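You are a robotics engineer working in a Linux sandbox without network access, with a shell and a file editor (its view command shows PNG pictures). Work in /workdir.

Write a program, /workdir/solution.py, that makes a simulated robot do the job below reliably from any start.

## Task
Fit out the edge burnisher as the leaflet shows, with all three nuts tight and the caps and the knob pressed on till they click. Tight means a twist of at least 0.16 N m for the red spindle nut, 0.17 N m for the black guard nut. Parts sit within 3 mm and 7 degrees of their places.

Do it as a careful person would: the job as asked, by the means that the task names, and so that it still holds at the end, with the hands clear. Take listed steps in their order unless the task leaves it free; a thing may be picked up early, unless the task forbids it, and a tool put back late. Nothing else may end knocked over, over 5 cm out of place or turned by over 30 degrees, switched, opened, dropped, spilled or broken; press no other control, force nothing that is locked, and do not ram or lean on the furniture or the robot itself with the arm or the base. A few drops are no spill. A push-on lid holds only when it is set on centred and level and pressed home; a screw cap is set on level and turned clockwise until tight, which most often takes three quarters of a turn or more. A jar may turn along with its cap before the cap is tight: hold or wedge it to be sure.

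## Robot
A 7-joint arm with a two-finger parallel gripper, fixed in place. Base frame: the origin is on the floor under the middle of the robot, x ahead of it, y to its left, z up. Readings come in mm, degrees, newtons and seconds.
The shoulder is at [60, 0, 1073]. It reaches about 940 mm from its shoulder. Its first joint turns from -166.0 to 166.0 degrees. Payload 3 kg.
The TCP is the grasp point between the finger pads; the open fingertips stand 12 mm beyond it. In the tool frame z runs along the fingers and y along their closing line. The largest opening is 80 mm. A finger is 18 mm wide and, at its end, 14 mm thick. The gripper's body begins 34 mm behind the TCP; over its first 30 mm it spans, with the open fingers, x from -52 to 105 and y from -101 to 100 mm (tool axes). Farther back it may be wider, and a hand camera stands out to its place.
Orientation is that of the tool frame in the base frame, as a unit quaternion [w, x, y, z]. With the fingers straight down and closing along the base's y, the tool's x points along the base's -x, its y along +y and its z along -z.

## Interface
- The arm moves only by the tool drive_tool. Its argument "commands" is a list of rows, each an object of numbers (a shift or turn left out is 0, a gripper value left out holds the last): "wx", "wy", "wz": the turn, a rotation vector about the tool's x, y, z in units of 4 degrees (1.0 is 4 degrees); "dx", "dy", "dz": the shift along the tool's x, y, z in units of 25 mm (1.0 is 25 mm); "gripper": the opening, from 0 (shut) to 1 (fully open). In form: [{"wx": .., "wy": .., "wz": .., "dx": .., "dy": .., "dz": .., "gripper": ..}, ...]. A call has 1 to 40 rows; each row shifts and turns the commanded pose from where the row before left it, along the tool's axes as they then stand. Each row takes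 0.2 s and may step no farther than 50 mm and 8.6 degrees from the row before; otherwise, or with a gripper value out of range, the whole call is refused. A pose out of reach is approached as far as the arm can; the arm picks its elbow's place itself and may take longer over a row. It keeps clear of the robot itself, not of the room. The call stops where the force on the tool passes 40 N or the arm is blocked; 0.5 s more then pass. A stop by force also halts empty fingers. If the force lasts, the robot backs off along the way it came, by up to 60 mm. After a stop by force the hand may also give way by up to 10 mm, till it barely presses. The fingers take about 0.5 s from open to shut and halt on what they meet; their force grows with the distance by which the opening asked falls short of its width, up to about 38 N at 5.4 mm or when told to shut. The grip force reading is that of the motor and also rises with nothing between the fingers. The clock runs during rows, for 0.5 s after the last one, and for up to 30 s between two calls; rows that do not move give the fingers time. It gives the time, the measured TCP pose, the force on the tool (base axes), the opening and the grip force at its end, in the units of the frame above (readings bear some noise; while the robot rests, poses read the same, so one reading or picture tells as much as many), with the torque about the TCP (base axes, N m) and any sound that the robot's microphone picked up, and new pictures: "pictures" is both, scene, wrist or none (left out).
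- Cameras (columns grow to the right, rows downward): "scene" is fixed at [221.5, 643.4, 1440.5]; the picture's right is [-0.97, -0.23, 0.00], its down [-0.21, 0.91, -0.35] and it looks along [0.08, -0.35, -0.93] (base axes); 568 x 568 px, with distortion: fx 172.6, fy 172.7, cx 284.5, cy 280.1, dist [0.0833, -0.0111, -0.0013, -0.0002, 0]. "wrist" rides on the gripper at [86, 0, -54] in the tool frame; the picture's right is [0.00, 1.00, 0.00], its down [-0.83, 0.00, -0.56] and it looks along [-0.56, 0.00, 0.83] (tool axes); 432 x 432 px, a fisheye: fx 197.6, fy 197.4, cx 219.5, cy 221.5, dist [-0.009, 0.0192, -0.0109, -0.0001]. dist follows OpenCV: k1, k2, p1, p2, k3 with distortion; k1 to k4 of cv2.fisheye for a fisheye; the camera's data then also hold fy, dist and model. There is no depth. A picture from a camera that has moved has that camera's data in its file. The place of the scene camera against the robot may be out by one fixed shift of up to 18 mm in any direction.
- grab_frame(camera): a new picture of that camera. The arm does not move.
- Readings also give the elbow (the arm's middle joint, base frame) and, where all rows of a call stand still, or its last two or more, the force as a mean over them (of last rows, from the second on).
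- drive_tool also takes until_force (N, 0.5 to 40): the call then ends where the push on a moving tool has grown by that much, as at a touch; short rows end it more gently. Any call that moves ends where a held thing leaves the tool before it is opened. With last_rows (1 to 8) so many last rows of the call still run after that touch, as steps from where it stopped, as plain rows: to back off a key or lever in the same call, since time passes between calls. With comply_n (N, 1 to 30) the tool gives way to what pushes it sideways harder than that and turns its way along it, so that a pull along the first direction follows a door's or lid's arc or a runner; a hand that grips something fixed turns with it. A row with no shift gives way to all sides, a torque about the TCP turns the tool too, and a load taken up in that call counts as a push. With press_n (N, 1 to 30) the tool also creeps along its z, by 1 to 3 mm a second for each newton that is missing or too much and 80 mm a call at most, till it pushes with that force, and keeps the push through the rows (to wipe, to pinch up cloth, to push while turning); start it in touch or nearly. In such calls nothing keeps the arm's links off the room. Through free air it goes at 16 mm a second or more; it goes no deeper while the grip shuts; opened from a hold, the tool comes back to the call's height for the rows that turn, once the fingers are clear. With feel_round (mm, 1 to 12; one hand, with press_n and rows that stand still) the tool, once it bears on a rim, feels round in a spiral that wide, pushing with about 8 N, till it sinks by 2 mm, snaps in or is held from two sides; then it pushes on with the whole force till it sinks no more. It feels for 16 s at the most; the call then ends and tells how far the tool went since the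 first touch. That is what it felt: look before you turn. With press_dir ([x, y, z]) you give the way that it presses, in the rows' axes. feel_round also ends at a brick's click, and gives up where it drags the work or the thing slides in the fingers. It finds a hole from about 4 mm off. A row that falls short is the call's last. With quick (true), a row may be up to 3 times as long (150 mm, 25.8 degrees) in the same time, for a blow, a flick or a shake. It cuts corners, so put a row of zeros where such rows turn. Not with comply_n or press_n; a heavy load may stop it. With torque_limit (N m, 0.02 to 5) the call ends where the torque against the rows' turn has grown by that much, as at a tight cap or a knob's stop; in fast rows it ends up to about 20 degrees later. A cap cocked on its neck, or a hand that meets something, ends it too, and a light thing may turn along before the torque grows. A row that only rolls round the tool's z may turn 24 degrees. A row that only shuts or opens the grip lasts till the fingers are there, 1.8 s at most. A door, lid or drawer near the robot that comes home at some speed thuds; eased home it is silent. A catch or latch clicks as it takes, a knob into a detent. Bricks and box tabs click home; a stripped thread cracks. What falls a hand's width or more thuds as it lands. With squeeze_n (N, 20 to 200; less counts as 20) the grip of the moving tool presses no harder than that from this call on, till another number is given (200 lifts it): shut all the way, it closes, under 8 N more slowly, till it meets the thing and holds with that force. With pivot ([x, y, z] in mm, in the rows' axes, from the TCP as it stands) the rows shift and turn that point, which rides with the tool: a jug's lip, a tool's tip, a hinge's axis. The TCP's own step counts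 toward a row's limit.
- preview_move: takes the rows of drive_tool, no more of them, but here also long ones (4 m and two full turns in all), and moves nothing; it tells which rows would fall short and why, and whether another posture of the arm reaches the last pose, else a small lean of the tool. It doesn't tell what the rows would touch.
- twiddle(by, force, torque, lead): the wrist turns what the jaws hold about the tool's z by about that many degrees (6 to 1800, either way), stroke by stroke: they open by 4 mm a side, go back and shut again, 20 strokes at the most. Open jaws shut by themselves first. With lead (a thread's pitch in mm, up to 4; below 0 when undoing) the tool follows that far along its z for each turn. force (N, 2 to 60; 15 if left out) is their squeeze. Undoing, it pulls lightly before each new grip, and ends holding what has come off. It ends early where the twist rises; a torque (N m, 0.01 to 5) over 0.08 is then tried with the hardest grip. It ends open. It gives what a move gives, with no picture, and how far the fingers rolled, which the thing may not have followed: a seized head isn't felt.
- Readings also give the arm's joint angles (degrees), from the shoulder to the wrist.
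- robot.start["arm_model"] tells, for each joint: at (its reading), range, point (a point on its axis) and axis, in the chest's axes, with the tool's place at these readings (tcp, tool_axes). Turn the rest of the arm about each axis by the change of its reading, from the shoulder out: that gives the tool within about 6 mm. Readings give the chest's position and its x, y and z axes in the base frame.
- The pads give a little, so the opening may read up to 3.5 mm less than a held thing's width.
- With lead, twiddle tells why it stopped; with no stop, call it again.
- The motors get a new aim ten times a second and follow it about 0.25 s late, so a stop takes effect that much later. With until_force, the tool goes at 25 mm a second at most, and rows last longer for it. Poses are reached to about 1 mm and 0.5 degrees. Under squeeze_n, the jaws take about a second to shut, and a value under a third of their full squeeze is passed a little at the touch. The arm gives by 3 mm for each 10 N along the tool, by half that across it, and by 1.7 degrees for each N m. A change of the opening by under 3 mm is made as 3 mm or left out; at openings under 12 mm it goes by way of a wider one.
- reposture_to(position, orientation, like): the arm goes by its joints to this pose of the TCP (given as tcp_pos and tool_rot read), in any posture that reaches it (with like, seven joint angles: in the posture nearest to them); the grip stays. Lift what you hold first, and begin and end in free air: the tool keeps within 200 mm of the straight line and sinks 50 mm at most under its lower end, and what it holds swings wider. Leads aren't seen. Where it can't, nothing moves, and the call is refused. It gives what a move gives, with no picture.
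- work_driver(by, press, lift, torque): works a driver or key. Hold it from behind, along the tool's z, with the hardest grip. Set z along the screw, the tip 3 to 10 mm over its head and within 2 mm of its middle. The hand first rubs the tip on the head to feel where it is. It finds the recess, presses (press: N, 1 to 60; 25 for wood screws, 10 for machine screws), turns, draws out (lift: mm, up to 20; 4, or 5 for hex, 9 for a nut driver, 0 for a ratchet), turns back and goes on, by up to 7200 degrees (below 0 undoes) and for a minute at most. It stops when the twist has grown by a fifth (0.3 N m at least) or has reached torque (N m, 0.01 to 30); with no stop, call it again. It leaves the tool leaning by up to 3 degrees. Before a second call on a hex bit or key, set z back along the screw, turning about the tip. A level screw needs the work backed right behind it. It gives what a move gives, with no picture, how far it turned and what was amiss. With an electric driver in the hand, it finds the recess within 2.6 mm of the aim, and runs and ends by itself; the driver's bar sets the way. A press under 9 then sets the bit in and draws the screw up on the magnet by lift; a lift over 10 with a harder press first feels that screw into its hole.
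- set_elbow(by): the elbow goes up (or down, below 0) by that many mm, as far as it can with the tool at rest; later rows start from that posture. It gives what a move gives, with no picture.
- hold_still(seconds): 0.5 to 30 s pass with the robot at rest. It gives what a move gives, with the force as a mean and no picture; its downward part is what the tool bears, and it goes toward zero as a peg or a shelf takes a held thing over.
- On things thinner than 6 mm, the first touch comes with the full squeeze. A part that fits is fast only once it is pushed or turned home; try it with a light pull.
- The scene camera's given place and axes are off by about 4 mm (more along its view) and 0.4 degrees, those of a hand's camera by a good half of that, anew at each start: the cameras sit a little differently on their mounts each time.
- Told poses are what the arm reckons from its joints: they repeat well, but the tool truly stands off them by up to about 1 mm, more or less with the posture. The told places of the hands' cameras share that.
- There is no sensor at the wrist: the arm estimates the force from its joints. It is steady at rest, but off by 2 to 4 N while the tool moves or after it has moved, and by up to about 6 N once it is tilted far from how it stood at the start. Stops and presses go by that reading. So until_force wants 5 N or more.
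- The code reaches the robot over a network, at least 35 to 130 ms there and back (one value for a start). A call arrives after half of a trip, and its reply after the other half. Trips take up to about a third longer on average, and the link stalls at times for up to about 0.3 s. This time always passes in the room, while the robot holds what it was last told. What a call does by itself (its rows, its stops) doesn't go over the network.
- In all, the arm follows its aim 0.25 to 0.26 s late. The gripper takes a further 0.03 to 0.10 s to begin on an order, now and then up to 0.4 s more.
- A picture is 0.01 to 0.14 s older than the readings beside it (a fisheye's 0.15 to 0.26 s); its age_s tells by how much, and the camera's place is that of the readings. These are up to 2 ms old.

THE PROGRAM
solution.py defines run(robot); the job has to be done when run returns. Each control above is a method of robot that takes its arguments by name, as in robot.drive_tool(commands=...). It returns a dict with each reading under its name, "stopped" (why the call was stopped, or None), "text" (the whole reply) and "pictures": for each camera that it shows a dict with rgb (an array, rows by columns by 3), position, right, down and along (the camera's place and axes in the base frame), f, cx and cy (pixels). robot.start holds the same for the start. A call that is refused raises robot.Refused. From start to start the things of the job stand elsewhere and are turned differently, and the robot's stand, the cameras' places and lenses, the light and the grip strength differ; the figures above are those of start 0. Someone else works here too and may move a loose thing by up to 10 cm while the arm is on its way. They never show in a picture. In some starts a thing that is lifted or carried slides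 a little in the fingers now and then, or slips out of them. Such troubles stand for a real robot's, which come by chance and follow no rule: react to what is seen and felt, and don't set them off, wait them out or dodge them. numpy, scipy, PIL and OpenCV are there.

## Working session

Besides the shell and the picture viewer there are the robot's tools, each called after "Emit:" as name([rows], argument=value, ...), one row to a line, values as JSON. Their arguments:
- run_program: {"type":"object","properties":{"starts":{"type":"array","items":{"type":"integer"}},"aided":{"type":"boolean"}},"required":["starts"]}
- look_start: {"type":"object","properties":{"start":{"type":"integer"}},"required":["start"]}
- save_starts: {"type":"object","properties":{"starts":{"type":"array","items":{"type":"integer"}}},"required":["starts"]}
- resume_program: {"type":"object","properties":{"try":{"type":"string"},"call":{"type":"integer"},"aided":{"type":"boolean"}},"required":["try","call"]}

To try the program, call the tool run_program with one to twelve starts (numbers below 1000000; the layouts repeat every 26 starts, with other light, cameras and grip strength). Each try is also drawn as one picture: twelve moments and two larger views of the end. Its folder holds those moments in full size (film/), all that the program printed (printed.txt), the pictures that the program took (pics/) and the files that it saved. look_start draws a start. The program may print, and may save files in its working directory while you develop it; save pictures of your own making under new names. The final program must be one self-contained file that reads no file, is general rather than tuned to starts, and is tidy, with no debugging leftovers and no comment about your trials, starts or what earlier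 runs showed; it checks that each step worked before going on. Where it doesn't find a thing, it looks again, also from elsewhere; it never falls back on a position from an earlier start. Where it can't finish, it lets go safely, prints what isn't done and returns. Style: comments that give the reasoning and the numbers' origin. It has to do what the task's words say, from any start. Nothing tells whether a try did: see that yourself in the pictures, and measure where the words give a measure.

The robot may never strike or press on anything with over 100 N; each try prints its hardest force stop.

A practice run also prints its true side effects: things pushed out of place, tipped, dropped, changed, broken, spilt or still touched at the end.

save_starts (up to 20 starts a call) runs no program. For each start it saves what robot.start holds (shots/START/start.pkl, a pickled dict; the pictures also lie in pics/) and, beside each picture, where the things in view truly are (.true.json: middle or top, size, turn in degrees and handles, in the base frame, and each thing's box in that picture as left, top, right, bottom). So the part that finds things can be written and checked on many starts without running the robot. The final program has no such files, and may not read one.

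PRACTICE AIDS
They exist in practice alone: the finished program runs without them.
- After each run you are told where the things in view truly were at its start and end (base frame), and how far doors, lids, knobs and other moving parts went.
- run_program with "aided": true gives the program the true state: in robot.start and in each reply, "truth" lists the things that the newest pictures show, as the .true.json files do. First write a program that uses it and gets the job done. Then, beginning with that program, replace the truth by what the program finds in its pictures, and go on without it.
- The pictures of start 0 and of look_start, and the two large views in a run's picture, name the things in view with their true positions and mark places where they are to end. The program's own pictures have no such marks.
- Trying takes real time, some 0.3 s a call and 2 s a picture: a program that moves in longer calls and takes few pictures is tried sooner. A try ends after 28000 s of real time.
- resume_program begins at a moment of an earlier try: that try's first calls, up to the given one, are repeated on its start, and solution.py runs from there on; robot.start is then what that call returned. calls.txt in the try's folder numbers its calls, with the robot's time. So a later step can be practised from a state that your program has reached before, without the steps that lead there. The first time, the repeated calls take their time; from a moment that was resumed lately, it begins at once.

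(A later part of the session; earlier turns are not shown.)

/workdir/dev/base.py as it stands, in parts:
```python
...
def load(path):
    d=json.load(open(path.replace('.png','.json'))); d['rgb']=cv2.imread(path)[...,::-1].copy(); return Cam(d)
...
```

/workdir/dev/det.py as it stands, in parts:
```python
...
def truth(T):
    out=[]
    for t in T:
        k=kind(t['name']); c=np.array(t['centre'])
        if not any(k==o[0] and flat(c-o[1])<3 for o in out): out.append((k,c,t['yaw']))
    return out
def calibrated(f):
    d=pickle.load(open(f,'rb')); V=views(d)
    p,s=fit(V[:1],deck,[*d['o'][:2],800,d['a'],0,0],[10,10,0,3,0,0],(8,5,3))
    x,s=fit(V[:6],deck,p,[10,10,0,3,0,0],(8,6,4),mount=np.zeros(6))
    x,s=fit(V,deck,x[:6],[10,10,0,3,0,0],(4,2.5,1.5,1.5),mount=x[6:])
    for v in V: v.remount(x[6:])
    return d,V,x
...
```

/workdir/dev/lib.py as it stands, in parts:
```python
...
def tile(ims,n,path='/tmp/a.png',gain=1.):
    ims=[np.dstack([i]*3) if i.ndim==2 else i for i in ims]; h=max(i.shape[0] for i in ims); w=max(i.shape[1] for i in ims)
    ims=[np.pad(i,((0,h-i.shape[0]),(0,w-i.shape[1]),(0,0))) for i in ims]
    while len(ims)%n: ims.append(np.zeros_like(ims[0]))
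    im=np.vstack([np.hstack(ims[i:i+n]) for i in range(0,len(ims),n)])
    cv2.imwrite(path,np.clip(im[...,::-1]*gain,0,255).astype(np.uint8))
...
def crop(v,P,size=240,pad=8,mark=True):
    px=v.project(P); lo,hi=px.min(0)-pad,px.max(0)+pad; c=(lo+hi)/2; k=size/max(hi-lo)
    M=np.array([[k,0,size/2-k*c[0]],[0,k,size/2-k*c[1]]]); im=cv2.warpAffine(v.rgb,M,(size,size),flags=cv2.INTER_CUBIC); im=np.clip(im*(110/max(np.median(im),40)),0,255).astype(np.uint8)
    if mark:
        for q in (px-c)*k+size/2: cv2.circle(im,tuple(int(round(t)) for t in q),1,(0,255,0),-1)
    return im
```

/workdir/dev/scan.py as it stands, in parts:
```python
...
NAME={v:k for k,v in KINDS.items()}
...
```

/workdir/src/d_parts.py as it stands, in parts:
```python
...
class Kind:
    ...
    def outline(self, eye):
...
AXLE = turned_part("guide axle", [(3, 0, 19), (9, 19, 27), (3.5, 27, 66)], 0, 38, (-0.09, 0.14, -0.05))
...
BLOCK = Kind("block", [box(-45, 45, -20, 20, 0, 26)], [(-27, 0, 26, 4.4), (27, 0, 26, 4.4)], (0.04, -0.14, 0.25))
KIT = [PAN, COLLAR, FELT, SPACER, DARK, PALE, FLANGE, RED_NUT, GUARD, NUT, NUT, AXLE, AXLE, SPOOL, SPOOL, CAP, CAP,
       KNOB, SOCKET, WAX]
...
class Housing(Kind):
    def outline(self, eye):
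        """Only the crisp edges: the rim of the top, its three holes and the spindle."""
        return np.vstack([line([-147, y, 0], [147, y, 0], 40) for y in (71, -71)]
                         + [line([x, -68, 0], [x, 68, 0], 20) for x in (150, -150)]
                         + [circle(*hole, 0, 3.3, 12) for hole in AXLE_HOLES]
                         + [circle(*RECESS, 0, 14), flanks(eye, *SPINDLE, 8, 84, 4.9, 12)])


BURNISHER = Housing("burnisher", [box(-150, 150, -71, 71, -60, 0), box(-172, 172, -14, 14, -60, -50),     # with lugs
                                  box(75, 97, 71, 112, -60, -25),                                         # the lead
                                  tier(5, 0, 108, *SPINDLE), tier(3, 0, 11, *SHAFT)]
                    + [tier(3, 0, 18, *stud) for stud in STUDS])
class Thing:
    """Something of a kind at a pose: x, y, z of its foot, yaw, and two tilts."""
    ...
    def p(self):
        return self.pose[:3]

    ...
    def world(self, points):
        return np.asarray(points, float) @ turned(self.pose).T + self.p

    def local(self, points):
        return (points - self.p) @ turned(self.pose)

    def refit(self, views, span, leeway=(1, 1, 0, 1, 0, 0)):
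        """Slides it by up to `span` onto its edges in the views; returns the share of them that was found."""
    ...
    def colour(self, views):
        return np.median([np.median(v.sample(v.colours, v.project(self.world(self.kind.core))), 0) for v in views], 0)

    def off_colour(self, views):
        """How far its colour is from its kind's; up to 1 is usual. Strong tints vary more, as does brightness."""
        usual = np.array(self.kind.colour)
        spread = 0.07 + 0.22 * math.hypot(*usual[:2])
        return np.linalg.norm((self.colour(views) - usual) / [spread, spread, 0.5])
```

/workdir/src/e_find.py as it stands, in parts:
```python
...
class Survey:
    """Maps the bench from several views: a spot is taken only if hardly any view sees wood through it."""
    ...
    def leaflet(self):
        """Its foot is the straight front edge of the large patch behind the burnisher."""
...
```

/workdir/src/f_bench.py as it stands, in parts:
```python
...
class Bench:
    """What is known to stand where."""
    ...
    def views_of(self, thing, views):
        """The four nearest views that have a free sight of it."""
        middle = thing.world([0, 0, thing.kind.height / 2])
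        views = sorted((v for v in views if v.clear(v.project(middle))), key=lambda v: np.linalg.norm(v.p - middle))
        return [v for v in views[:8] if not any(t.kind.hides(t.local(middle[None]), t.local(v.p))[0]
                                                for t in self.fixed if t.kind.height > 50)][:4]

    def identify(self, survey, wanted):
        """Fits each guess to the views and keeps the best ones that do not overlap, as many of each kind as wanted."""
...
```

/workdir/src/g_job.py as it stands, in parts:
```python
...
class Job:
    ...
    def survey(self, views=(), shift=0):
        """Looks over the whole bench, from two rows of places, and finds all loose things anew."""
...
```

```bash
cd /workdir; cat src/g_job.py
```

```text
# ---------------------------------------------------------------- the job

# The leaflet's steps. Heights are those of the part's foot above the burnisher's top: where it first
# meets its seat, how low the hand takes it, and where it ends.
Step = namedtuple("Step", "kind spot entry low home")
STEPS = ([Step(PAN, (0, -44.5), -51, -51, -52)]
         + [Step(kind, SPINDLE, 108, max(home, 72), home)
            for kind, home in ((COLLAR, 0), (FELT, 10), (SPACER, 26), (DARK, 36), (PALE, 58), (FLANGE, 80))]
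         + [Step(RED_NUT, SPINDLE, 108, 97, 89), Step(GUARD, (0, STUDS[0][1]), 18, 0, 0)]
         + [Step(NUT, stud, 18, 10, 3.3) for stud in STUDS]
         + [Step(AXLE, hole, 0, -19, -19) for hole in AXLE_HOLES]
         + [Step(SPOOL, hole, 47, 8, 8) for hole in AXLE_HOLES]
         + [Step(CAP, hole, 47, 40, 40) for hole in AXLE_HOLES]
         + [Step(KNOB, SHAFT, 11, 0.5, 0.5), Step(SOCKET, RECESS, 0, -20, -20), Step(WAX, RECESS, 16, -16, -16)])
PAN_START = (0, -127)                                                       # its tip just short of the slot
LANE = Kind("lane", [box(-48, 48, -190, -71, -60, 0)])                      # what the pan sweeps on its way in
LEANS = (0, 12, -12, 25, -25, 35, 45)
Plan = namedtuple("Plan", "score grip lean pick place")


class Job:
    def __init__(self, robot):
        self.arm = Arm(robot)
        self.bench = Bench(self.arm)
        self.mount = np.zeros(6)
        self.burnisher = None
        self.wanted = list(KIT)             # kinds that are not on the burnisher yet
        self.held = self.plan = None        # the part in the hand, in the hand's frame, and how it is held

    def look(self):
        return self.arm.picture().remount(self.mount)

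    # ---- getting about

    def travel(self, p, axes, opening=None):
        """Up, across at the lowest height that clears everything by a good margin, and down."""
        arm, load = self.arm, None
        if self.held:
            x, y, a, b, r, low, high = self.held.kind.solids.T
            corners = (x - a - r).min(), (x + a + r).max(), (y - b - r).min(), (y + b + r).max(), 0, high.max()
            load = self.held.world(skin(*corners, 12)) @ hand_axes(0, self.plan.lean)
        a, d = arm.polar(arm.p, arm.axes), arm.polar(p, axes)
        # Far out and close in, the wrist has little room to turn, so turns are made at a middling distance.
        b, c = (np.r_[s[0], np.clip(s[1], 400, 700), s[2:]] for s in (a, d))
        for z in np.arange(max(a[2], d[2]), 1120, 15):
            legs = [arm.arc([np.r_[s[:2], z, s[3:]] for s in stops]) for stops in ((a, b, c), (c, d))]
            ps, turns = map(np.array, zip((at_height(arm.p, z), arm.axes), *legs[0], *legs[1]))
            if self.bench.clearance(ps, turns, max(arm.width, opening or 0), self.bench.things, load).min() > 32:
                break
        else:
            raise Trouble("there is no free way")
        arm.follow([(at_height(arm.p, z), arm.axes)] * 2 + legs[0])
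        arm.straighten()
        arm.follow([legs[0][-1]] + legs[1] + legs[1][-1:] + [(p, axes)], opening=opening, rest=True)

    # ---- finding things

    def find_burnisher(self):
        """Looks from where the arm is, then all along the bench, until it sees the burnisher from above.
        Its outline, seen with the hand turned in five ways, also shows how the camera sits on its mount."""
        arm, start = self.arm, bearing(self.arm.p - self.arm.shoulder)
        for turn in (None, 0, 45, -45, 90, -90):
            if turn is not None:
                self.travel(*arm.from_polar(np.clip(start + turn, -150, 150), 520, 1080, 0, 0))
            guess = find_burnisher(self.look())
            if not guess:
                continue
            out = bearing(guess.p - arm.shoulder)
            self.travel(at_height(guess.p - 30 * heading(out), 1050), hand_axes(out))
            views = [self.look()]
            guess = find_burnisher(views[0])
            if guess and guess.refit(views, 9) > 0.3:
                break
        else:
            raise Trouble("the burnisher is not in sight")
        for yaw in (-100, -30, 40, 110, 180):
            self.travel(at_height(guess.p, 945), hand_axes(out + yaw))
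            views.append(self.look())
        self.burnisher = guess
        self.bench.fixed = [guess]
        self.calibrate(views, (8, 6, 4, 2.5))
        return views

    def calibrate(self, views, reaches):
        result, _ = fit(views, BURNISHER.outline, self.burnisher.pose, [10, 10, 0, 3, 0, 0], reaches, self.mount)
        self.burnisher.pose, self.mount = result[:6], result[6:]
        for view in views:
            view.remount(self.mount)

    def survey(self, views=(), shift=0):
        """Looks over the whole bench, from two rows of places, and finds all loose things anew."""
        arm, first, views = self.arm, self.bench.spots is None, list(views)
        for y, xs in ((-130, (0, 220, 440)), (130, (440, 220, 0, -220, -440)), (-130, (-440, -220))):
            for x in xs:
                out = at_height(self.burnisher.world([x + shift, y, 0]) - arm.shoulder, 0)
                p = at_height(arm.shoulder + unit(out) * np.clip(flat(out), 380, 740), 980)
                self.travel(p, hand_axes(self.burnisher.yaw + 90), 80.0)
                views.append(self.look())
        if first:
            self.calibrate(views, (4, 2.5, 1.5, 1.5))
        survey = Survey(views, self.burnisher)
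        if first:
            self.bench.spots = survey.spots()
            self.bench.fixed += filter(None, [survey.leaflet()])
        self.bench.identify(survey, self.wanted)

    def find(self, kind):
        for shift in (None, 80, -80):
            if shift:
                self.survey(shift=shift)
            parts = [thing for thing in self.bench.loose if thing.kind is kind]
            if parts:
                return min(parts, key=lambda part: flat(part.p - self.arm.shoulder))
        raise Trouble(f"no {kind.name} is in sight")

    # ---- planning

    def seat(self, step, z, spot=None):
        return Thing(step.kind, self.burnisher.world([*(spot or step.spot), z]), self.burnisher.yaw)

    def best_plan(self, part, way, grips, things):
        """The best way to hold a part both where it is and along `way`. The lean has to be the same at
        both ends, and so has the direction unless the part is round."""
        best, things = Plan(-1, *[None] * 4), [t for t in things if t is not part]
        for lean in LEANS:
            for grip in grips:
                if best.score >= 18.5 - 0.1 * abs(lean):
                    return best
                picks, places = (self.bench.poses(w, grip, lean, things) for w in ([part], way))
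                if part.kind.round:
                    picks, places = ([max(poses, key=lambda q: q.score - 0.005 * abs(self.arm.polar(q.p, q.axes)[3] - 45))]
                                     for poses in (picks, places))
                for pick, place in zip(picks, places):
                    score = min(pick.score, place.score)
                    if score > 0 and max(score - 0.1 * abs(lean), 0.1) > best.score:
                        best = Plan(max(score - 0.1 * abs(lean), 0.1), grip, lean, pick, place)
        return best

    def free_spots(self, part):
        """Poses on open bench for a part, the roomiest and nearest first."""
        spots, kind = self.bench.spots, part.kind
        things = [t for t in self.bench.things if t is not part] + [Thing(LANE, self.burnisher.p, self.burnisher.yaw)]
        room = np.min([gaps(t.local(spots), t.kind.solids)[0].min(1) for t in things], 0) - kind.radius
        reach = np.hypot(*(spots - self.arm.shoulder)[:, :2].T)
        merit = np.minimum(room, 60) - 0.02 * np.linalg.norm(spots - part.p, axis=1) - 0.3 * np.maximum(abs(reach - 540) - 130, 0)
        merit[room < 15] = -np.inf
        for _ in range(8):
            best = spots[np.argmax(merit)]
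            if merit.max() > -np.inf:
                yield from (Thing(kind, best, part.yaw + turn) for turn in ((0,) if kind.round else (0, 45, -45, 90, -90, 135, -135, 180)))
            merit[np.linalg.norm(spots - best, axis=1) < 70] = -np.inf

    def move_aside(self, part, onward=None):
        """Sets a part down on open bench; with `onward`, somewhere that it can be fitted from."""
        for spot in self.free_spots(part):
            others = [t for t in self.bench.things if t is not part]
            if onward and self.best_plan(spot, onward, part.kind.grips[:1], others).score < 0:
                continue
            plan = self.best_plan(part, [spot], part.kind.grips, others)
            if plan.score > 0:
                self.pick(part, plan)
                return self.set_down(spot)
        raise Trouble(f"the hand cannot get at the {part.kind.name}")

    def make_plan(self, part, way):
        """Clears what is in the way of fitting a part, or moves the part itself, until there is a plan."""
        bench, grips = self.bench, part.kind.grips[:1]
        for _ in range(6):
            plan = self.best_plan(part, way, grips, bench.things)
            if plan.score > 0:
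                return part, plan
            plan = self.best_plan(part, way, grips, [t for t in bench.things if not t.kind.grips or t in bench.fixed])
            if plan.score > 0:
                def gap(thing):
                    return min(bench.clearance(q.p[None], q.axes[None], opening_for(plan.grip), [thing])[0] for q in plan[3:])
                self.move_aside(min((t for t in bench.loose if t is not part and t.kind.grips), key=gap))
            else:
                part = self.move_aside(part, way)
        raise Trouble(f"there is no room to fit the {part.kind.name}")

    # ---- handling

    def hand_frame(self):
        """A frame that rides with the hand and is level while the hand keeps its lean."""
        p, axes = self.arm.measured()
        return p, axes @ hand_axes(0, self.plan.lean).T

    def pick(self, part, plan):
        arm, kind, grip, axes = self.arm, part.kind, plan.grip, plan.pick.axes
        # First look along the fingers' direction, from above any loose thing, if the arm can get there.
        over = at_height(plan.pick.p, max(TABLE + 115, plan.pick.p[2] + 45))
        sight = part.p - axes[:, 2] * (over[2] + 54 - part.p[2]) / -axes[2, 2] - axes @ [86, 0, -54]
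        tries = [q + rise * UP for rise in (0, 30, 60, 100) for q in (at_height(sight, over[2]), over)]
        self.travel(next((q for q in tries if arm.posture(q, axes)[3] > 2 and self.bench.clearance(
            q[None], axes[None], opening_for(grip), self.bench.things)[0] > 20), tries[-1]), axes, opening_for(grip))
        views, before = [self.look()], part.pose.copy()
        share = part.refit(views, 6)
        log('look', kind.name, 'share', share, 'colour', part.off_colour(views), 'moved', part.pose - before, views=views, thing=part)
        if share < 0.2 or part.off_colour(views) > 3:
            raise Trouble(f"the {kind.name} is no longer where it was")
        p = part.world([grip.x, grip.y, grip.tips + fingertip(plan.lean)])
        axes = rotz(part.yaw - before[3]) @ axes
        self.travel(at_height(p, over[2] - 15), axes)
        if arm.touch(p - arm.p, step=5):
            raise Trouble(f"the hand met something over the {kind.name}")
        # A second look, from another angle, gives its height against the hand as well.
        views.append(self.look())
        share = part.refit(views, 0, (1, 1, 0.7, 1, 0, 0))
        arm.jaws(0, squeeze_n=kind.squeeze)
        log('grip', share, 'z', part.p[2], 'w', arm.width, 'lean', plan.lean, 'score', plan.pick.score, plan.place.score, views=views[1:], thing=part)
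        if abs(arm.width - grip.width + 0.5) > 2.8:
            raise Trouble(f"the fingers did not close on the {kind.name}")
        self.bench.loose.remove(part)
        self.plan = plan
        origin, frame = self.hand_frame()
        self.held = Thing(kind, (part.p - origin) @ frame, part.yaw - bearing(frame[:, 0]))
        self.held.pose[4:] = Rotation.align_vectors([frame[2]], [UP])[0].as_rotvec(degrees=True)[:2]
        # The closing fingers centre the part and square it up.
        self.held.pose[3] = self.held.pose[3] if kind.round else 90 * round(self.held.pose[3] / 90)
        self.held.pose[1] -= self.held.world([grip.x, grip.y, grip.tips])[1]
        self.held.pose[4] = 0
        arm.go(arm.p + 25 * UP, step=10, rest=True)
        view, before = self.look().seen_from(*self.hand_frame()), self.held.pose.copy()
        self.held_share = self.held.refit([view], 0, (0.3, 0.5, 0.3, 0.5, 0.3, 0.3))
        log('held', self.held_share, self.held.pose, 'moved', self.held.pose - before, views=[view], thing=self.held)

    def check_held(self, view):
        """Makes sure that the part still sits in the hand as it did."""
        view, before = view.seen_from(*self.hand_frame()), self.held.pose.copy()
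        probe = copy.copy(self.held)
        share = probe.refit([view], 0, (0.3, 0.5, 0.3, 0.5, 0.3, 0.3))
        log('check', share, 'moved', probe.pose - before, 'w', self.arm.width, views=[view], thing=probe)

    def hand_for(self, goal, yaw):
        """The tool's pose that puts the held part at `goal`, and the part's foot in the tool's frame."""
        level = hand_axes(0, self.plan.lean)
        frame = rotz(yaw + self.held.yaw if goal.kind.round else goal.yaw) @ turned(self.held.pose).T
        return goal.p - frame @ self.held.p, frame @ level, self.held.p @ level

    def foot(self):
        """Where the held part's foot is."""
        origin, frame = self.hand_frame()
        return origin + frame @ self.held.p

    def let_go(self):
        self.arm.jaws(opening_for(self.plan.grip))
        self.held = None

    def set_down(self, spot):
        arm = self.arm
        p, axes, _ = self.hand_for(spot, yaw_and_lean(self.plan.place.axes)[0])
        self.travel(p + 15 * UP, axes)
        self.check_held(self.look())
        arm.touch(-18 * UP, 5, 1.5)
        spot.pose[:2] = self.foot()[:2]
        self.let_go()
        arm.go(arm.p + 40 * UP, step=15)
        self.bench.loose.append(spot)
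        return spot

    def line_up(self, step, z, spot=None):
        """Takes the held part to a height over its seat, by a picture that shows both it and the burnisher."""
        yaw = yaw_and_lean(self.plan.place.axes)[0]
        self.travel(*self.hand_for(self.seat(step, z + 6, spot), yaw)[:2])
        view, here = self.look(), copy.copy(self.burnisher)
        self.check_held(view)
        share = here.refit([view], 0, (1, 1, 0.7, 0.15, 0, 0))
        log('deck', share, self.burnisher.local(here.p), here.yaw - self.burnisher.yaw, views=[view], thing=here)
        goal = Thing(step.kind, here.world([*(spot or step.spot), z]), here.yaw)
        self.arm.settle(*self.hand_for(goal, yaw))
        return here

    def insert(self, step):
        """Lowers the held part onto its seat, and feels for the seat if it lands on the rim."""
        arm = self.arm
        for _ in range(3):
            here = self.line_up(step, step.entry + 3)
            log('aim', here.local(self.foot()) - [*step.spot, 0])
            for feel in (False, True):
                if feel:
                    arm.press(10, feel_round=4)
                    log('felt', here.local(self.foot()) - [*step.spot, 0], arm.reply['text'][:0])
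                hit = arm.touch(min(step.low - 0.5 - here.local(self.foot())[2], -0.5) * UP)
                log('down', hit, here.local(self.foot()) - [*step.spot, 0], 'F', arm.reply['contact_force'])
                if here.local(self.foot())[2] < step.entry - 4:
                    return here
            arm.go(arm.p + 10 * UP)
        raise Trouble(f"the {step.kind.name} does not go on")

    def slide_pan(self, step):
        arm = self.arm
        here = self.line_up(step, step.entry, PAN_START)
        way = heading(here.yaw + 90)
        hit = arm.touch((step.spot[1] + 1 - here.local(self.foot())[1]) * way, step=3)
        log('slid', hit, here.local(self.foot()), 'F', arm.reply['contact_force'])
        if here.local(self.foot())[1] < step.spot[1] - 2:
            arm.go(arm.p + (PAN_START[1] - here.local(self.foot())[1]) * way, step=10)
            raise Trouble("the pan does not go in")
        self.let_go()

    def click(self, step, here):
        """Presses the held cap or knob until it is heard to snap home."""
        arm = self.arm
        for force in (20, 30, 30):
            arm.sounds.clear()
            arm.press(force)
            log('press', force, here.local(self.foot()) - [*step.spot, 0], arm.sounds, 'F', arm.reply['contact_force'])
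            if any("snap" in sound or "click" in sound for sound in arm.sounds):
                break
        arm.press(2, 1.0)

    def height_of(self, step):
        """Looks how high a part sits on its seat."""
        view, part = self.look(), self.seat(step, step.home)
        poses = part.pose + np.arange(-3, step.entry - step.home + 2, 0.5)[:, None] * np.eye(6)[2]
        part.pose = best_pose([view], step.kind.outline, poses)
        share = part.refit([view], 0, (0.3, 0.3, 1, 0.2, 0, 0))
        log('height', part.p[2] - DECK - step.home, share, views=[view], thing=part)
        return part.p[2] - DECK

    def tighten_red(self, step):
        arm, grip = self.arm, RED_NUT.grips[0]
        pose = max(self.bench.poses([self.seat(step, step.low)], grip, 0, self.bench.fixed),
                   key=lambda q: -abs(arm.polar(q.p, q.axes)[3] - 45))
        self.travel(pose.p + 25 * UP, pose.axes, opening_for(grip))
        arm.settle(pose.p + 2 * UP, pose.axes, np.zeros(3))
        for _ in range(6):
            reply = arm.note(arm.robot.twiddle(by=720, force=20, torque=0.25, lead=2))
            arm.adopt()
            log('twiddle', arm.p[2], reply['stopped'], reply['text'].split('\n')[:1], [k for k in reply if 'roll' in k])
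            if reply["stopped"]:
                break
        arm.go(arm.p + 30 * UP, step=15)

    def tighten_black(self, step):
        """The guard and the wheels leave the hand no room to spin, so it leans away from them and turns
        the nut in strokes about the stud. The twist is what the wrist is rid of when the fingers open."""
        arm, grip = self.arm, NUT.grips[0]._replace(tips=1.5, yaws=range(0, 360, 5))
        strokes = []
        for lean in (-25, -20, -15, 20, 25, 30, 35):
            poses = self.bench.poses([self.seat(step, step.home)], grip, lean, self.bench.things)
            for i in range(len(poses)):
                run = next(n for n in range(25) if n == 24 or poses[(i - n) % len(poses)].score < 7)
                strokes.append((run, [poses[(i - n) % len(poses)] for n in range(run)]))
        count, poses = max(strokes, key=lambda stroke: stroke[0])
        log('stroke', count * 5 - 5, yaw_and_lean(poses[0].axes))
        if count < 7:
            raise Trouble("there is no room to turn the guard nut")
        self.travel(poses[0].p + 25 * UP, poses[0].axes, opening_for(grip))
        view, here = self.look(), copy.copy(self.burnisher)
        here.refit([view], 0, (1, 1, 0.7, 0.15, 0, 0))
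        p, turn = poses[0].p + here.world([*step.spot, 0]) - self.seat(step, 0).p, 5 * (count - 1)
        arm.touch(p + 0.5 * UP - arm.p)
        tight, twists = 0, []
        for _ in range(math.ceil(11 * 360 / turn)):
            arm.jaws(0, squeeze_n=30)
            arm.follow([(p, rotz(-turn) @ poses[0].axes)], rest=True)
            wound = arm.reply["wrist_torque"][2]
            arm.jaws(opening_for(grip) - 3)
            twist = wound - arm.reply["wrist_torque"][2]
            twists.append(round(twist, 2))
            tight = tight + 1 if abs(twist) > 0.2 else 0
            if tight == 2:
                break
            arm.follow([(p + 0.5 * UP, poses[0].axes)])
        log('twists', twists, arm.sounds)
        arm.go(arm.p + 25 * UP, step=15)

    def fit_part(self, step):
        arm, bench, kind = self.arm, self.bench, step.kind
        way = [self.seat(step, step.low)]
        if kind is PAN:
            way.append(self.seat(step, step.entry, PAN_START))
            lane = Thing(LANE, self.burnisher.p, self.burnisher.yaw)
            for thing in list(bench.loose):
                if thing.kind is not PAN and gaps(lane.local(thing.world(thing.kind.core)), LANE.solids)[0].min() < 2:
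                    self.move_aside(thing)
        self.pick(*self.make_plan(self.find(kind), way))
        if kind is PAN:
            self.slide_pan(step)
        else:
            here = self.insert(step)
            if kind in (CAP, KNOB):
                self.click(step, here)
            self.let_go()
        self.wanted.remove(kind)
        arm.go(arm.p + 30 * UP, step=15, rest=True)
        if kind is RED_NUT:
            self.tighten_red(step)
        if kind is NUT:
            self.tighten_black(step)
        if kind is not PAN:
            self.height_of(step)
        bench.fixed.append(self.seat(step, step.home))

    def recover(self):
        arm = self.arm
        if self.held and arm.width > 2:
            raise Trouble("still holding")
        self.held = None
        arm.jaws(max(arm.opening, arm.width + 10))
        arm.go(arm.p + 30 * UP, step=15)
        self.survey()

    def run(self):
        self.survey(self.find_burnisher())
        log('found', len(self.bench.loose), 'mount', self.mount)
        for step in STEPS:
            for attempt in range(3):
                try:
                    log('==', step.kind.name)
                    self.fit_part(step)
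                    break
                except Trouble as trouble:
                    print(f"{step.kind.name}: {trouble}")
                    self.recover()
            else:
                return
        self.arm.go(at_height(self.arm.p, 1000))
```

```bash
cd /workdir; cat dev/lib.py dev/det.py dev/scan.py dev/plan.py dev/build.sh
```

```text
import glob,pickle,sys,json
for f in sorted(glob.glob('/workdir/src/[a-s]_*.py')): exec(compile(open(f).read(),f,'exec'))
def tile(ims,n,path='/tmp/a.png',gain=1.):
    ims=[np.dstack([i]*3) if i.ndim==2 else i for i in ims]; h=max(i.shape[0] for i in ims); w=max(i.shape[1] for i in ims)
    ims=[np.pad(i,((0,h-i.shape[0]),(0,w-i.shape[1]),(0,0))) for i in ims]
    while len(ims)%n: ims.append(np.zeros_like(ims[0]))
    im=np.vstack([np.hstack(ims[i:i+n]) for i in range(0,len(ims),n)])
    cv2.imwrite(path,np.clip(im[...,::-1]*gain,0,255).astype(np.uint8))
def views(d): return [View(v['shot'],v['width']) for v in d['V']]
def lv(f):
    d=pickle.load(open(f,'rb')); v=View(d,d['width']); w,x,y,z=d['rot']; v.tcp=np.array(d['tcp']); v.hand=Rotation.from_quat([x,y,z,w]).as_matrix(); return v
def crop(v,P,size=240,pad=8,mark=True):
    px=v.project(P); lo,hi=px.min(0)-pad,px.max(0)+pad; c=(lo+hi)/2; k=size/max(hi-lo)
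    M=np.array([[k,0,size/2-k*c[0]],[0,k,size/2-k*c[1]]]); im=cv2.warpAffine(v.rgb,M,(size,size),flags=cv2.INTER_CUBIC); im=np.clip(im*(110/max(np.median(im),40)),0,255).astype(np.uint8)
    if mark:
        for q in (px-c)*k+size/2: cv2.circle(im,tuple(int(round(t)) for t in q),1,(0,255,0),-1)
    return im
from lib import *
import time; deck=BURNISHER.outline
import collections
KINDS=dict(collar=COLLAR,felt=FELT,spacer=SPACER,dark=DARK,pale=PALE,flange=FLANGE,red=RED_NUT,nut=NUT,spool=SPOOL,axle=AXLE,cap=CAP,knob=KNOB,socket=SOCKET,wax=WAX,pan=PAN,guard=GUARD,block=BLOCK)
def kind(n):
    for k,w in dict(collar='collar',felt='felt',spacer='spacer',dark='dark',pale='pale',flange='flange',red='red ',nut='guard nut',spool='spool',axle='guide axle',cap=' cap',knob='knob',socket='socket',wax='stick',pan=' pan',guard='yellow',block='block',leaflet='leaflet').items():
        if w in n: return k
def truth(T):
    out=[]
    for t in T:
        k=kind(t['name']); c=np.array(t['centre'])
        if not any(k==o[0] and flat(c-o[1])<3 for o in out): out.append((k,c,t['yaw']))
    return out
def calibrated(f):
    d=pickle.load(open(f,'rb')); V=views(d)
    p,s=fit(V[:1],deck,[*d['o'][:2],800,d['a'],0,0],[10,10,0,3,0,0],(8,5,3))
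    x,s=fit(V[:6],deck,p,[10,10,0,3,0,0],(8,6,4),mount=np.zeros(6))
    x,s=fit(V,deck,x[:6],[10,10,0,3,0,0],(4,2.5,1.5,1.5),mount=x[6:])
    for v in V: v.remount(x[6:])
    return d,V,x
if __name__=='__main__':
    d,V,x=calibrated('runs/019_start0/survey.pkl'); print(x.round(2))
    T=truth(d['T'])+[('knob',np.array([461.,322,748]),0),('block',x[:3]+rotz(x[3])@[270,-5,-47],-45)]
    C=[lv(f).remount(x[6:]) for f in sorted(glob.glob('runs/006_start0/v*.pkl'))[:26]]
    ims=[]; seen=set()
    for k,c,y in T:
        if k in seen: continue
        seen.add(k); K=KINDS[k]; W=sorted([v for v in C+V if v.clear(v.project(c))],key=lambda v:np.linalg.norm(v.p-c))[:5]
        p,s=fit(W,K.outline,[c[0],c[1],740,y,0,0],[5,5,0,0 if K.round else 5,0,0],(8,6,4,2.5,1.5,1.5)); print(k,(p[:2]-c[:2]).round(1),round(s,2))
        for v in W[:3]:
            A=turned(p); ims.append(crop(v,K.outline((v.p-p[:3])@A)[:,:3]@A.T+p[:3],200))
    tile(ims,9)
from det import *
FS=[f'runs/019_start{i}/survey.pkl' for i in (0,2,3,5,6,9)]+sorted(glob.glob('runs/020_start*/survey.pkl'))
NAME={v:k for k,v in KINDS.items()}
def job(f):
    d,V,x=calibrated(f); V=[v for v,e in zip(V,d['V']) if e['tag']!='low']; base=Thing(BURNISHER,x[:3],x[3]); t=time.time()
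    S=Survey(V,base); B=Bench(None); B.things=[base]; lf=S.leaflet(); B.things.append(lf); H=[]
    for g in S.guesses(set(KIT)|{BLOCK}):
        W=B.views_of(g,V)
        if not W: continue
        if g.off_colour(W)>2.5: continue
        p0=g.p.copy(); s=g.refit(W,4 if g.kind.round else 8)
        H.append(dict(k=NAME[g.kind],pose=g.pose,share=s,strong=g.off_colour(W),col=g.colour(W),moved=flat(g.p-p0),n=len(W)))
    return dict(f=f,T=truth(d['T']),H=H,t=time.time()-t,leaf=lf.pose,base=base.pose)
if __name__=='__main__':
    from multiprocessing import Pool
    cv2.setNumThreads(1); R=Pool(2).map(job,FS); pickle.dump(R,open('/tmp/H.pkl','wb'))
    for r in R: print(r['f'][5:17],round(r['t']),len(r['H']),len(r['T']),((r['leaf'][:3]-r['base'][:3])@rotz(r['base'][3])).round(),round(r['leaf'][3]-r['base'][3]))
from scan import *
# offline: detection + planning on saved surveys
class Rb: start=pickle.load(open('shots/0/start.pkl','rb'))
def log(*a,**k): pass
def job(f):
    d,V,x=calibrated(f); V=[v for v,e in zip(V,d['V']) if e['tag']!='low']; t=time.time()
    J=Job(Rb); J.burnisher=Thing(BURNISHER,x[:3],x[3]); B=J.bench; S=Survey(V,J.burnisher); B.fixed=[J.burnisher,S.leaflet()]; B.spots=S.spots(); B.identify(S,KIT)
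    bad=[(k,c) for k,c,y in truth(d['T']) if k and k!='leaflet' and not any(NAME[g.kind]==k and flat(g.p-c)<3.5 for g in B.loose)]
    print(f[5:17],len(B.loose),bad,round(time.time()-t),flush=True)
    return dict(f=f,spots=B.spots,fixed=[t.pose for t in B.fixed],loose=[(NAME[t.kind],t.pose) for t in B.loose])
if __name__=='__main__':
    from multiprocessing import Pool
    cv2.setNumThreads(1); pickle.dump(Pool(2).map(job,FS),open('dev/worlds.pkl','wb'))
cd /workdir; cat src/[a-s]_*.py src/t_dev.py > solution.py; python3 -c "import solution"
```

```bash
cd /workdir; cat > dev/ax7.py <<'E'
from scan import *
d,V,x=calibrated('runs/020_start7/survey.pkl'); V=[v for v,e in zip(V,d['V']) if e['tag']!='low']
base=Thing(BURNISHER,x[:3],x[3]); S=Survey(V,base); B=Bench(None); B.fixed=[base,S.leaflet()]; B.identify(S,KIT)
print([(k,c) for k,c,y in truth(d['T']) if k in('axle','block')])
blk=[t for t in B.loose if t.kind is BLOCK][0]; print(blk.pose)
ims=[]
for xx,yy,_,_ in BLOCK.holes:
    g=Thing(AXLE,blk.world([xx,yy,7])); W=B.views_of(g,V); print(g.p,g.off_colour(W),g.colour(W)); s=g.refit(W,4); print(s,g.p,g.off_colour(W))
    for v in W: ims.append(crop(v,g.world(AXLE.outline(g.local(v.p))[:,:3]),240,25))
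tile(ims,4)
print([(NAME[t.kind],t.p.round()) for t in B.loose])
E
cd /workdir; OMP_NUM_THREADS=1 OPENBLAS_NUM_THREADS=1 PYTHONPATH=dev python3 dev/ax7.py
```

```text
Traceback (most recent call last):
  File "/workdir/dev/ax7.py", line 1, in <module>
    from scan import *
  File "/workdir/dev/scan.py", line 1, in <module>
    from det import *
  File "/workdir/dev/det.py", line 1, in <module>
    from lib import *
  File "/workdir/dev/lib.py", line 2, in <module>
    for f in sorted(glob.glob('/workdir/src/[a-s]_*.py')): exec(compile(open(f).read(),f,'exec'))
                                                           ~~~~^^^^^^^^^^^^^^^^^^^^^^^^^^^^^^^^^^
  File "/workdir/src/a_geo.py", line 6, in <module>
    import cv2
ModuleNotFoundError: No module named 'cv2'
```

View /tmp/a.png

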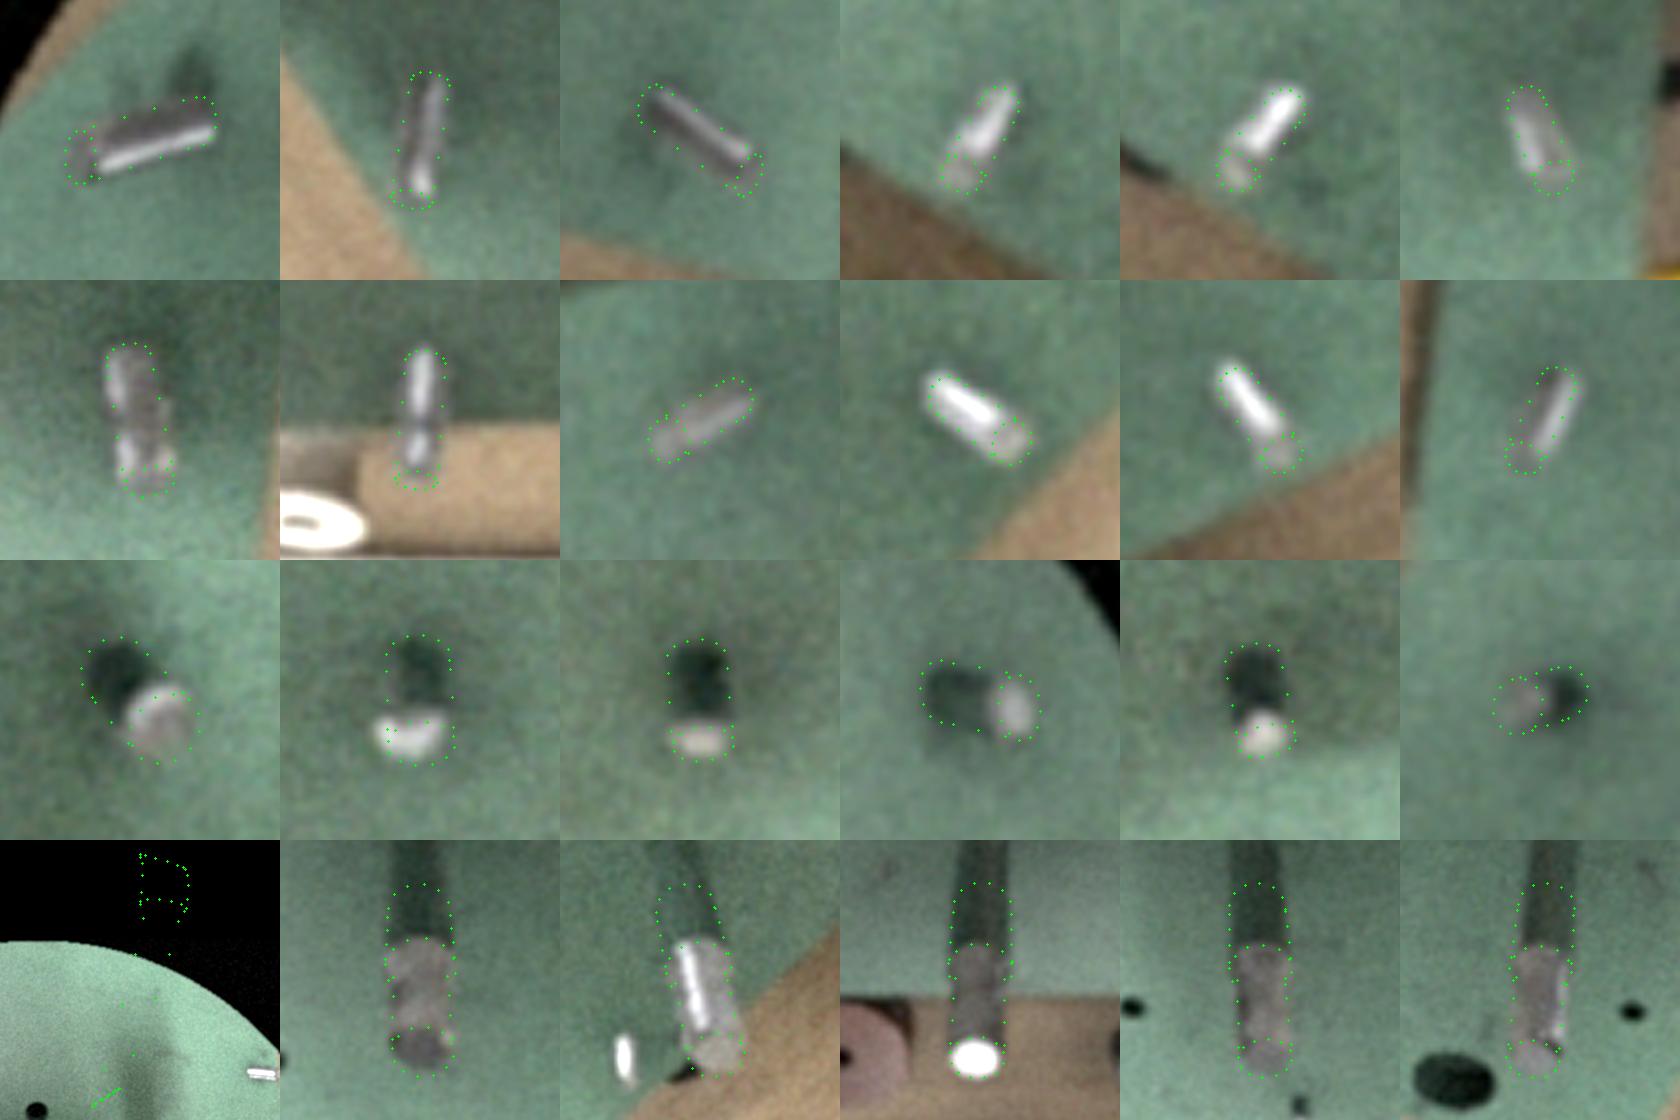

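View /workdir/start0/pics/000_wrist.png

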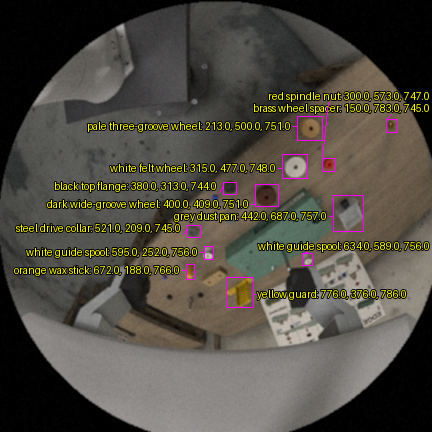

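```bash
cd /workdir; cat > dev/py <<'E'
#!/bin/sh
cd /workdir; OMP_NUM_THREADS=1 OPENBLAS_NUM_THREADS=1 exec python3 "$@"
E
chmod +x dev/py; dev/py dev/ax7.py
```

```text
[('axle', array([600., 225., 780.])), ('axle', array([833., 317., 773.]))]
[615.359947   249.2956911  740.         114.35922887   0.
   0.        ]
[626.49626687 224.69930153 747.        ] 2.8501786741052366 [ 0.03669761 -0.13312401  0.14276999]
0.1425228184441111 [621.16605723 222.72833133 747.        ] 2.8219350587575476
[604.22362713 273.89208067 747.        ] 2.834841905882038 [ 0.03500355 -0.13261878  0.12551384]
0.09943407409045162 [600.16703862 279.32044673 747.        ] 2.853427114653774
[('spool', array([568., 143., 740.])), ('felt', array([ 39., 717., 740.])), ('nut', array([547.,  89., 740.])), ('nut', array([724.,  34., 740.])), ('spool', array([501., 287., 740.])), ('spacer', array([179., 472., 740.])), ('collar', array([462., 242., 740.])), ('cap', array([510., 159., 740.])), ('dark', array([449., 700., 740.])), ('red', array([567., 542., 740.])), ('flange', array([343., 726., 740.])), ('cap', array([770., 165., 740.])), ('wax', array([691., 310., 740.])), ('guard', array([690., 441., 740.])), ('pale', array([140., 697., 740.])), ('pan', array([202., 554., 740.])), ('block', array([615., 249., 740.])), ('socket', array([257., 382., 740.])), ('axle', array([832., 317., 740.])), ('knob', array([733., 258., 740.]))]
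```

View /tmp/a.png

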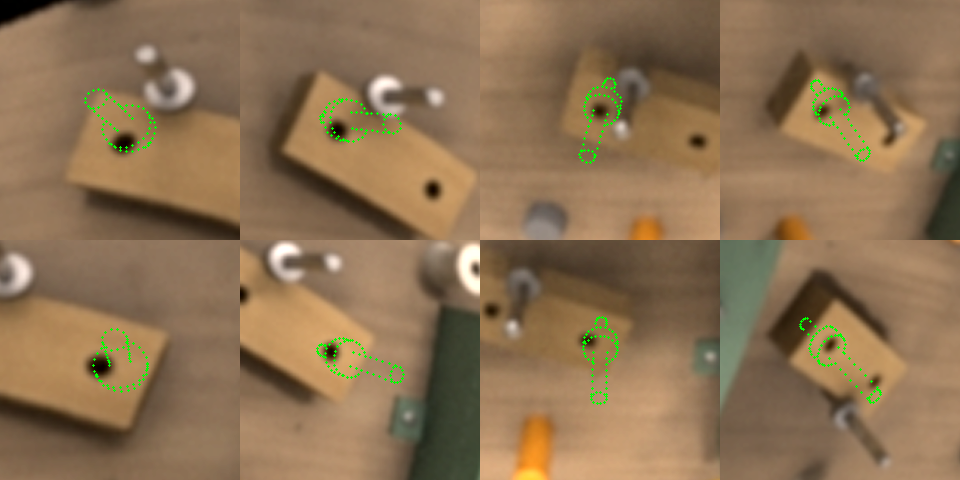

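```bash
cd /workdir; ls shots/7 shots/7/pics; cat > /tmp/q.py <<'E'
import json,glob,numpy as np
for s in range(20):
    T={}
    for f in glob.glob(f'/workdir/shots/{s}/pics/*.true.json'):
        d=json.load(open(f))
        for t in (d if isinstance(d,list) else d['things']):
            T[(t['name'],tuple(t.get('centre',t.get('middle',[0]))))]=t
    print(s,[(k[0][-10:],k[1]) for k in T if 'axle' in k[0] and 'cap' not in k[0] or 'block' in k[0]])
E
python3 /tmp/q.py; cat runs/020_start7/printed.txt | head -20; ls runs/020_start7
```

```text
shots/7:
pics
start.pkl

shots/7/pics:
000_scene.json
000_scene.png
000_scene.true.json
000_wrist.json
000_wrist.png
000_wrist.true.json
0 [('guide axle', (867.0, 169.0, 773.0)), ('guide axle', (642.0, 18.0, 773.0))]
1 [('guide axle', (340.0, 274.0, 773.0)), ('guide axle', (471.0, -116.0, 773.0))]
2 [('guide axle', (680.0, 52.0, 773.0)), ('guide axle', (304.0, 96.0, 773.0))]
3 [('guide axle', (607.0, -342.0, 773.0)), ('guide axle', (757.0, 135.0, 773.0))]
4 [('guide axle', (397.0, -357.0, 773.0)), ('guide axle', (548.0, -257.0, 773.0))]
5 [('guide axle', (621.0, 498.0, 773.0)), ('guide axle', (571.0, 245.0, 773.0))]
6 [('guide axle', (417.0, 265.0, 773.0)), ('guide axle', (713.0, 514.0, 773.0))]
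7 [('guide axle', (600.0, 225.0, 780.0)), ('guide axle', (833.0, 317.0, 773.0))]
8 [('guide axle', (346.0, 336.0, 773.0)), ('guide axle', (789.0, 264.0, 773.0))]
9 [('guide axle', (490.0, 282.0, 773.0)), ('guide axle', (809.0, 61.0, 773.0))]
10 [('guide axle', (776.0, 267.0, 773.0)), ('guide axle', (675.0, 170.0, 773.0))]
11 [('guide axle', (616.0, 41.0, 773.0)), ('guide axle', (619.0, 221.0, 773.0))]
12 [('guide axle', (774.0, -297.0, 773.0)), ('guide axle', (514.0, -388.0, 773.0))]
13 [('guide axle', (780.0, 306.0, 773.0)), ('guide axle', (544.0, 332.0, 773.0))]
14 [('guide axle', (666.0, 233.0, 773.0)), ('guide axle', (382.0, 199.0, 773.0))]
15 [('guide axle', (733.0, 264.0, 773.0)), ('guide axle', (661.0, 303.0, 773.0))]
16 [('guide axle', (609.0, 24.0, 773.0)), ('guide axle', (601.0, 540.0, 773.0))]
17 [('guide axle', (638.0, 448.0, 773.0)), ('guide axle', (801.0, 242.0, 773.0))]
18 [('guide axle', (481.0, 217.0, 773.0)), ('guide axle', (750.0, -42.0, 773.0))]
19 [('guide axle', (689.0, 432.0, 773.0)), ('guide axle', (707.0, 367.0, 773.0))]
[17, 7, 17, 27, 38, 49, 0, -12, -24, 3, 6, 9, 12, 14, 18, 16]
calls.txt
film
film.png
pics
printed.txt
solution.py
survey.pkl
```

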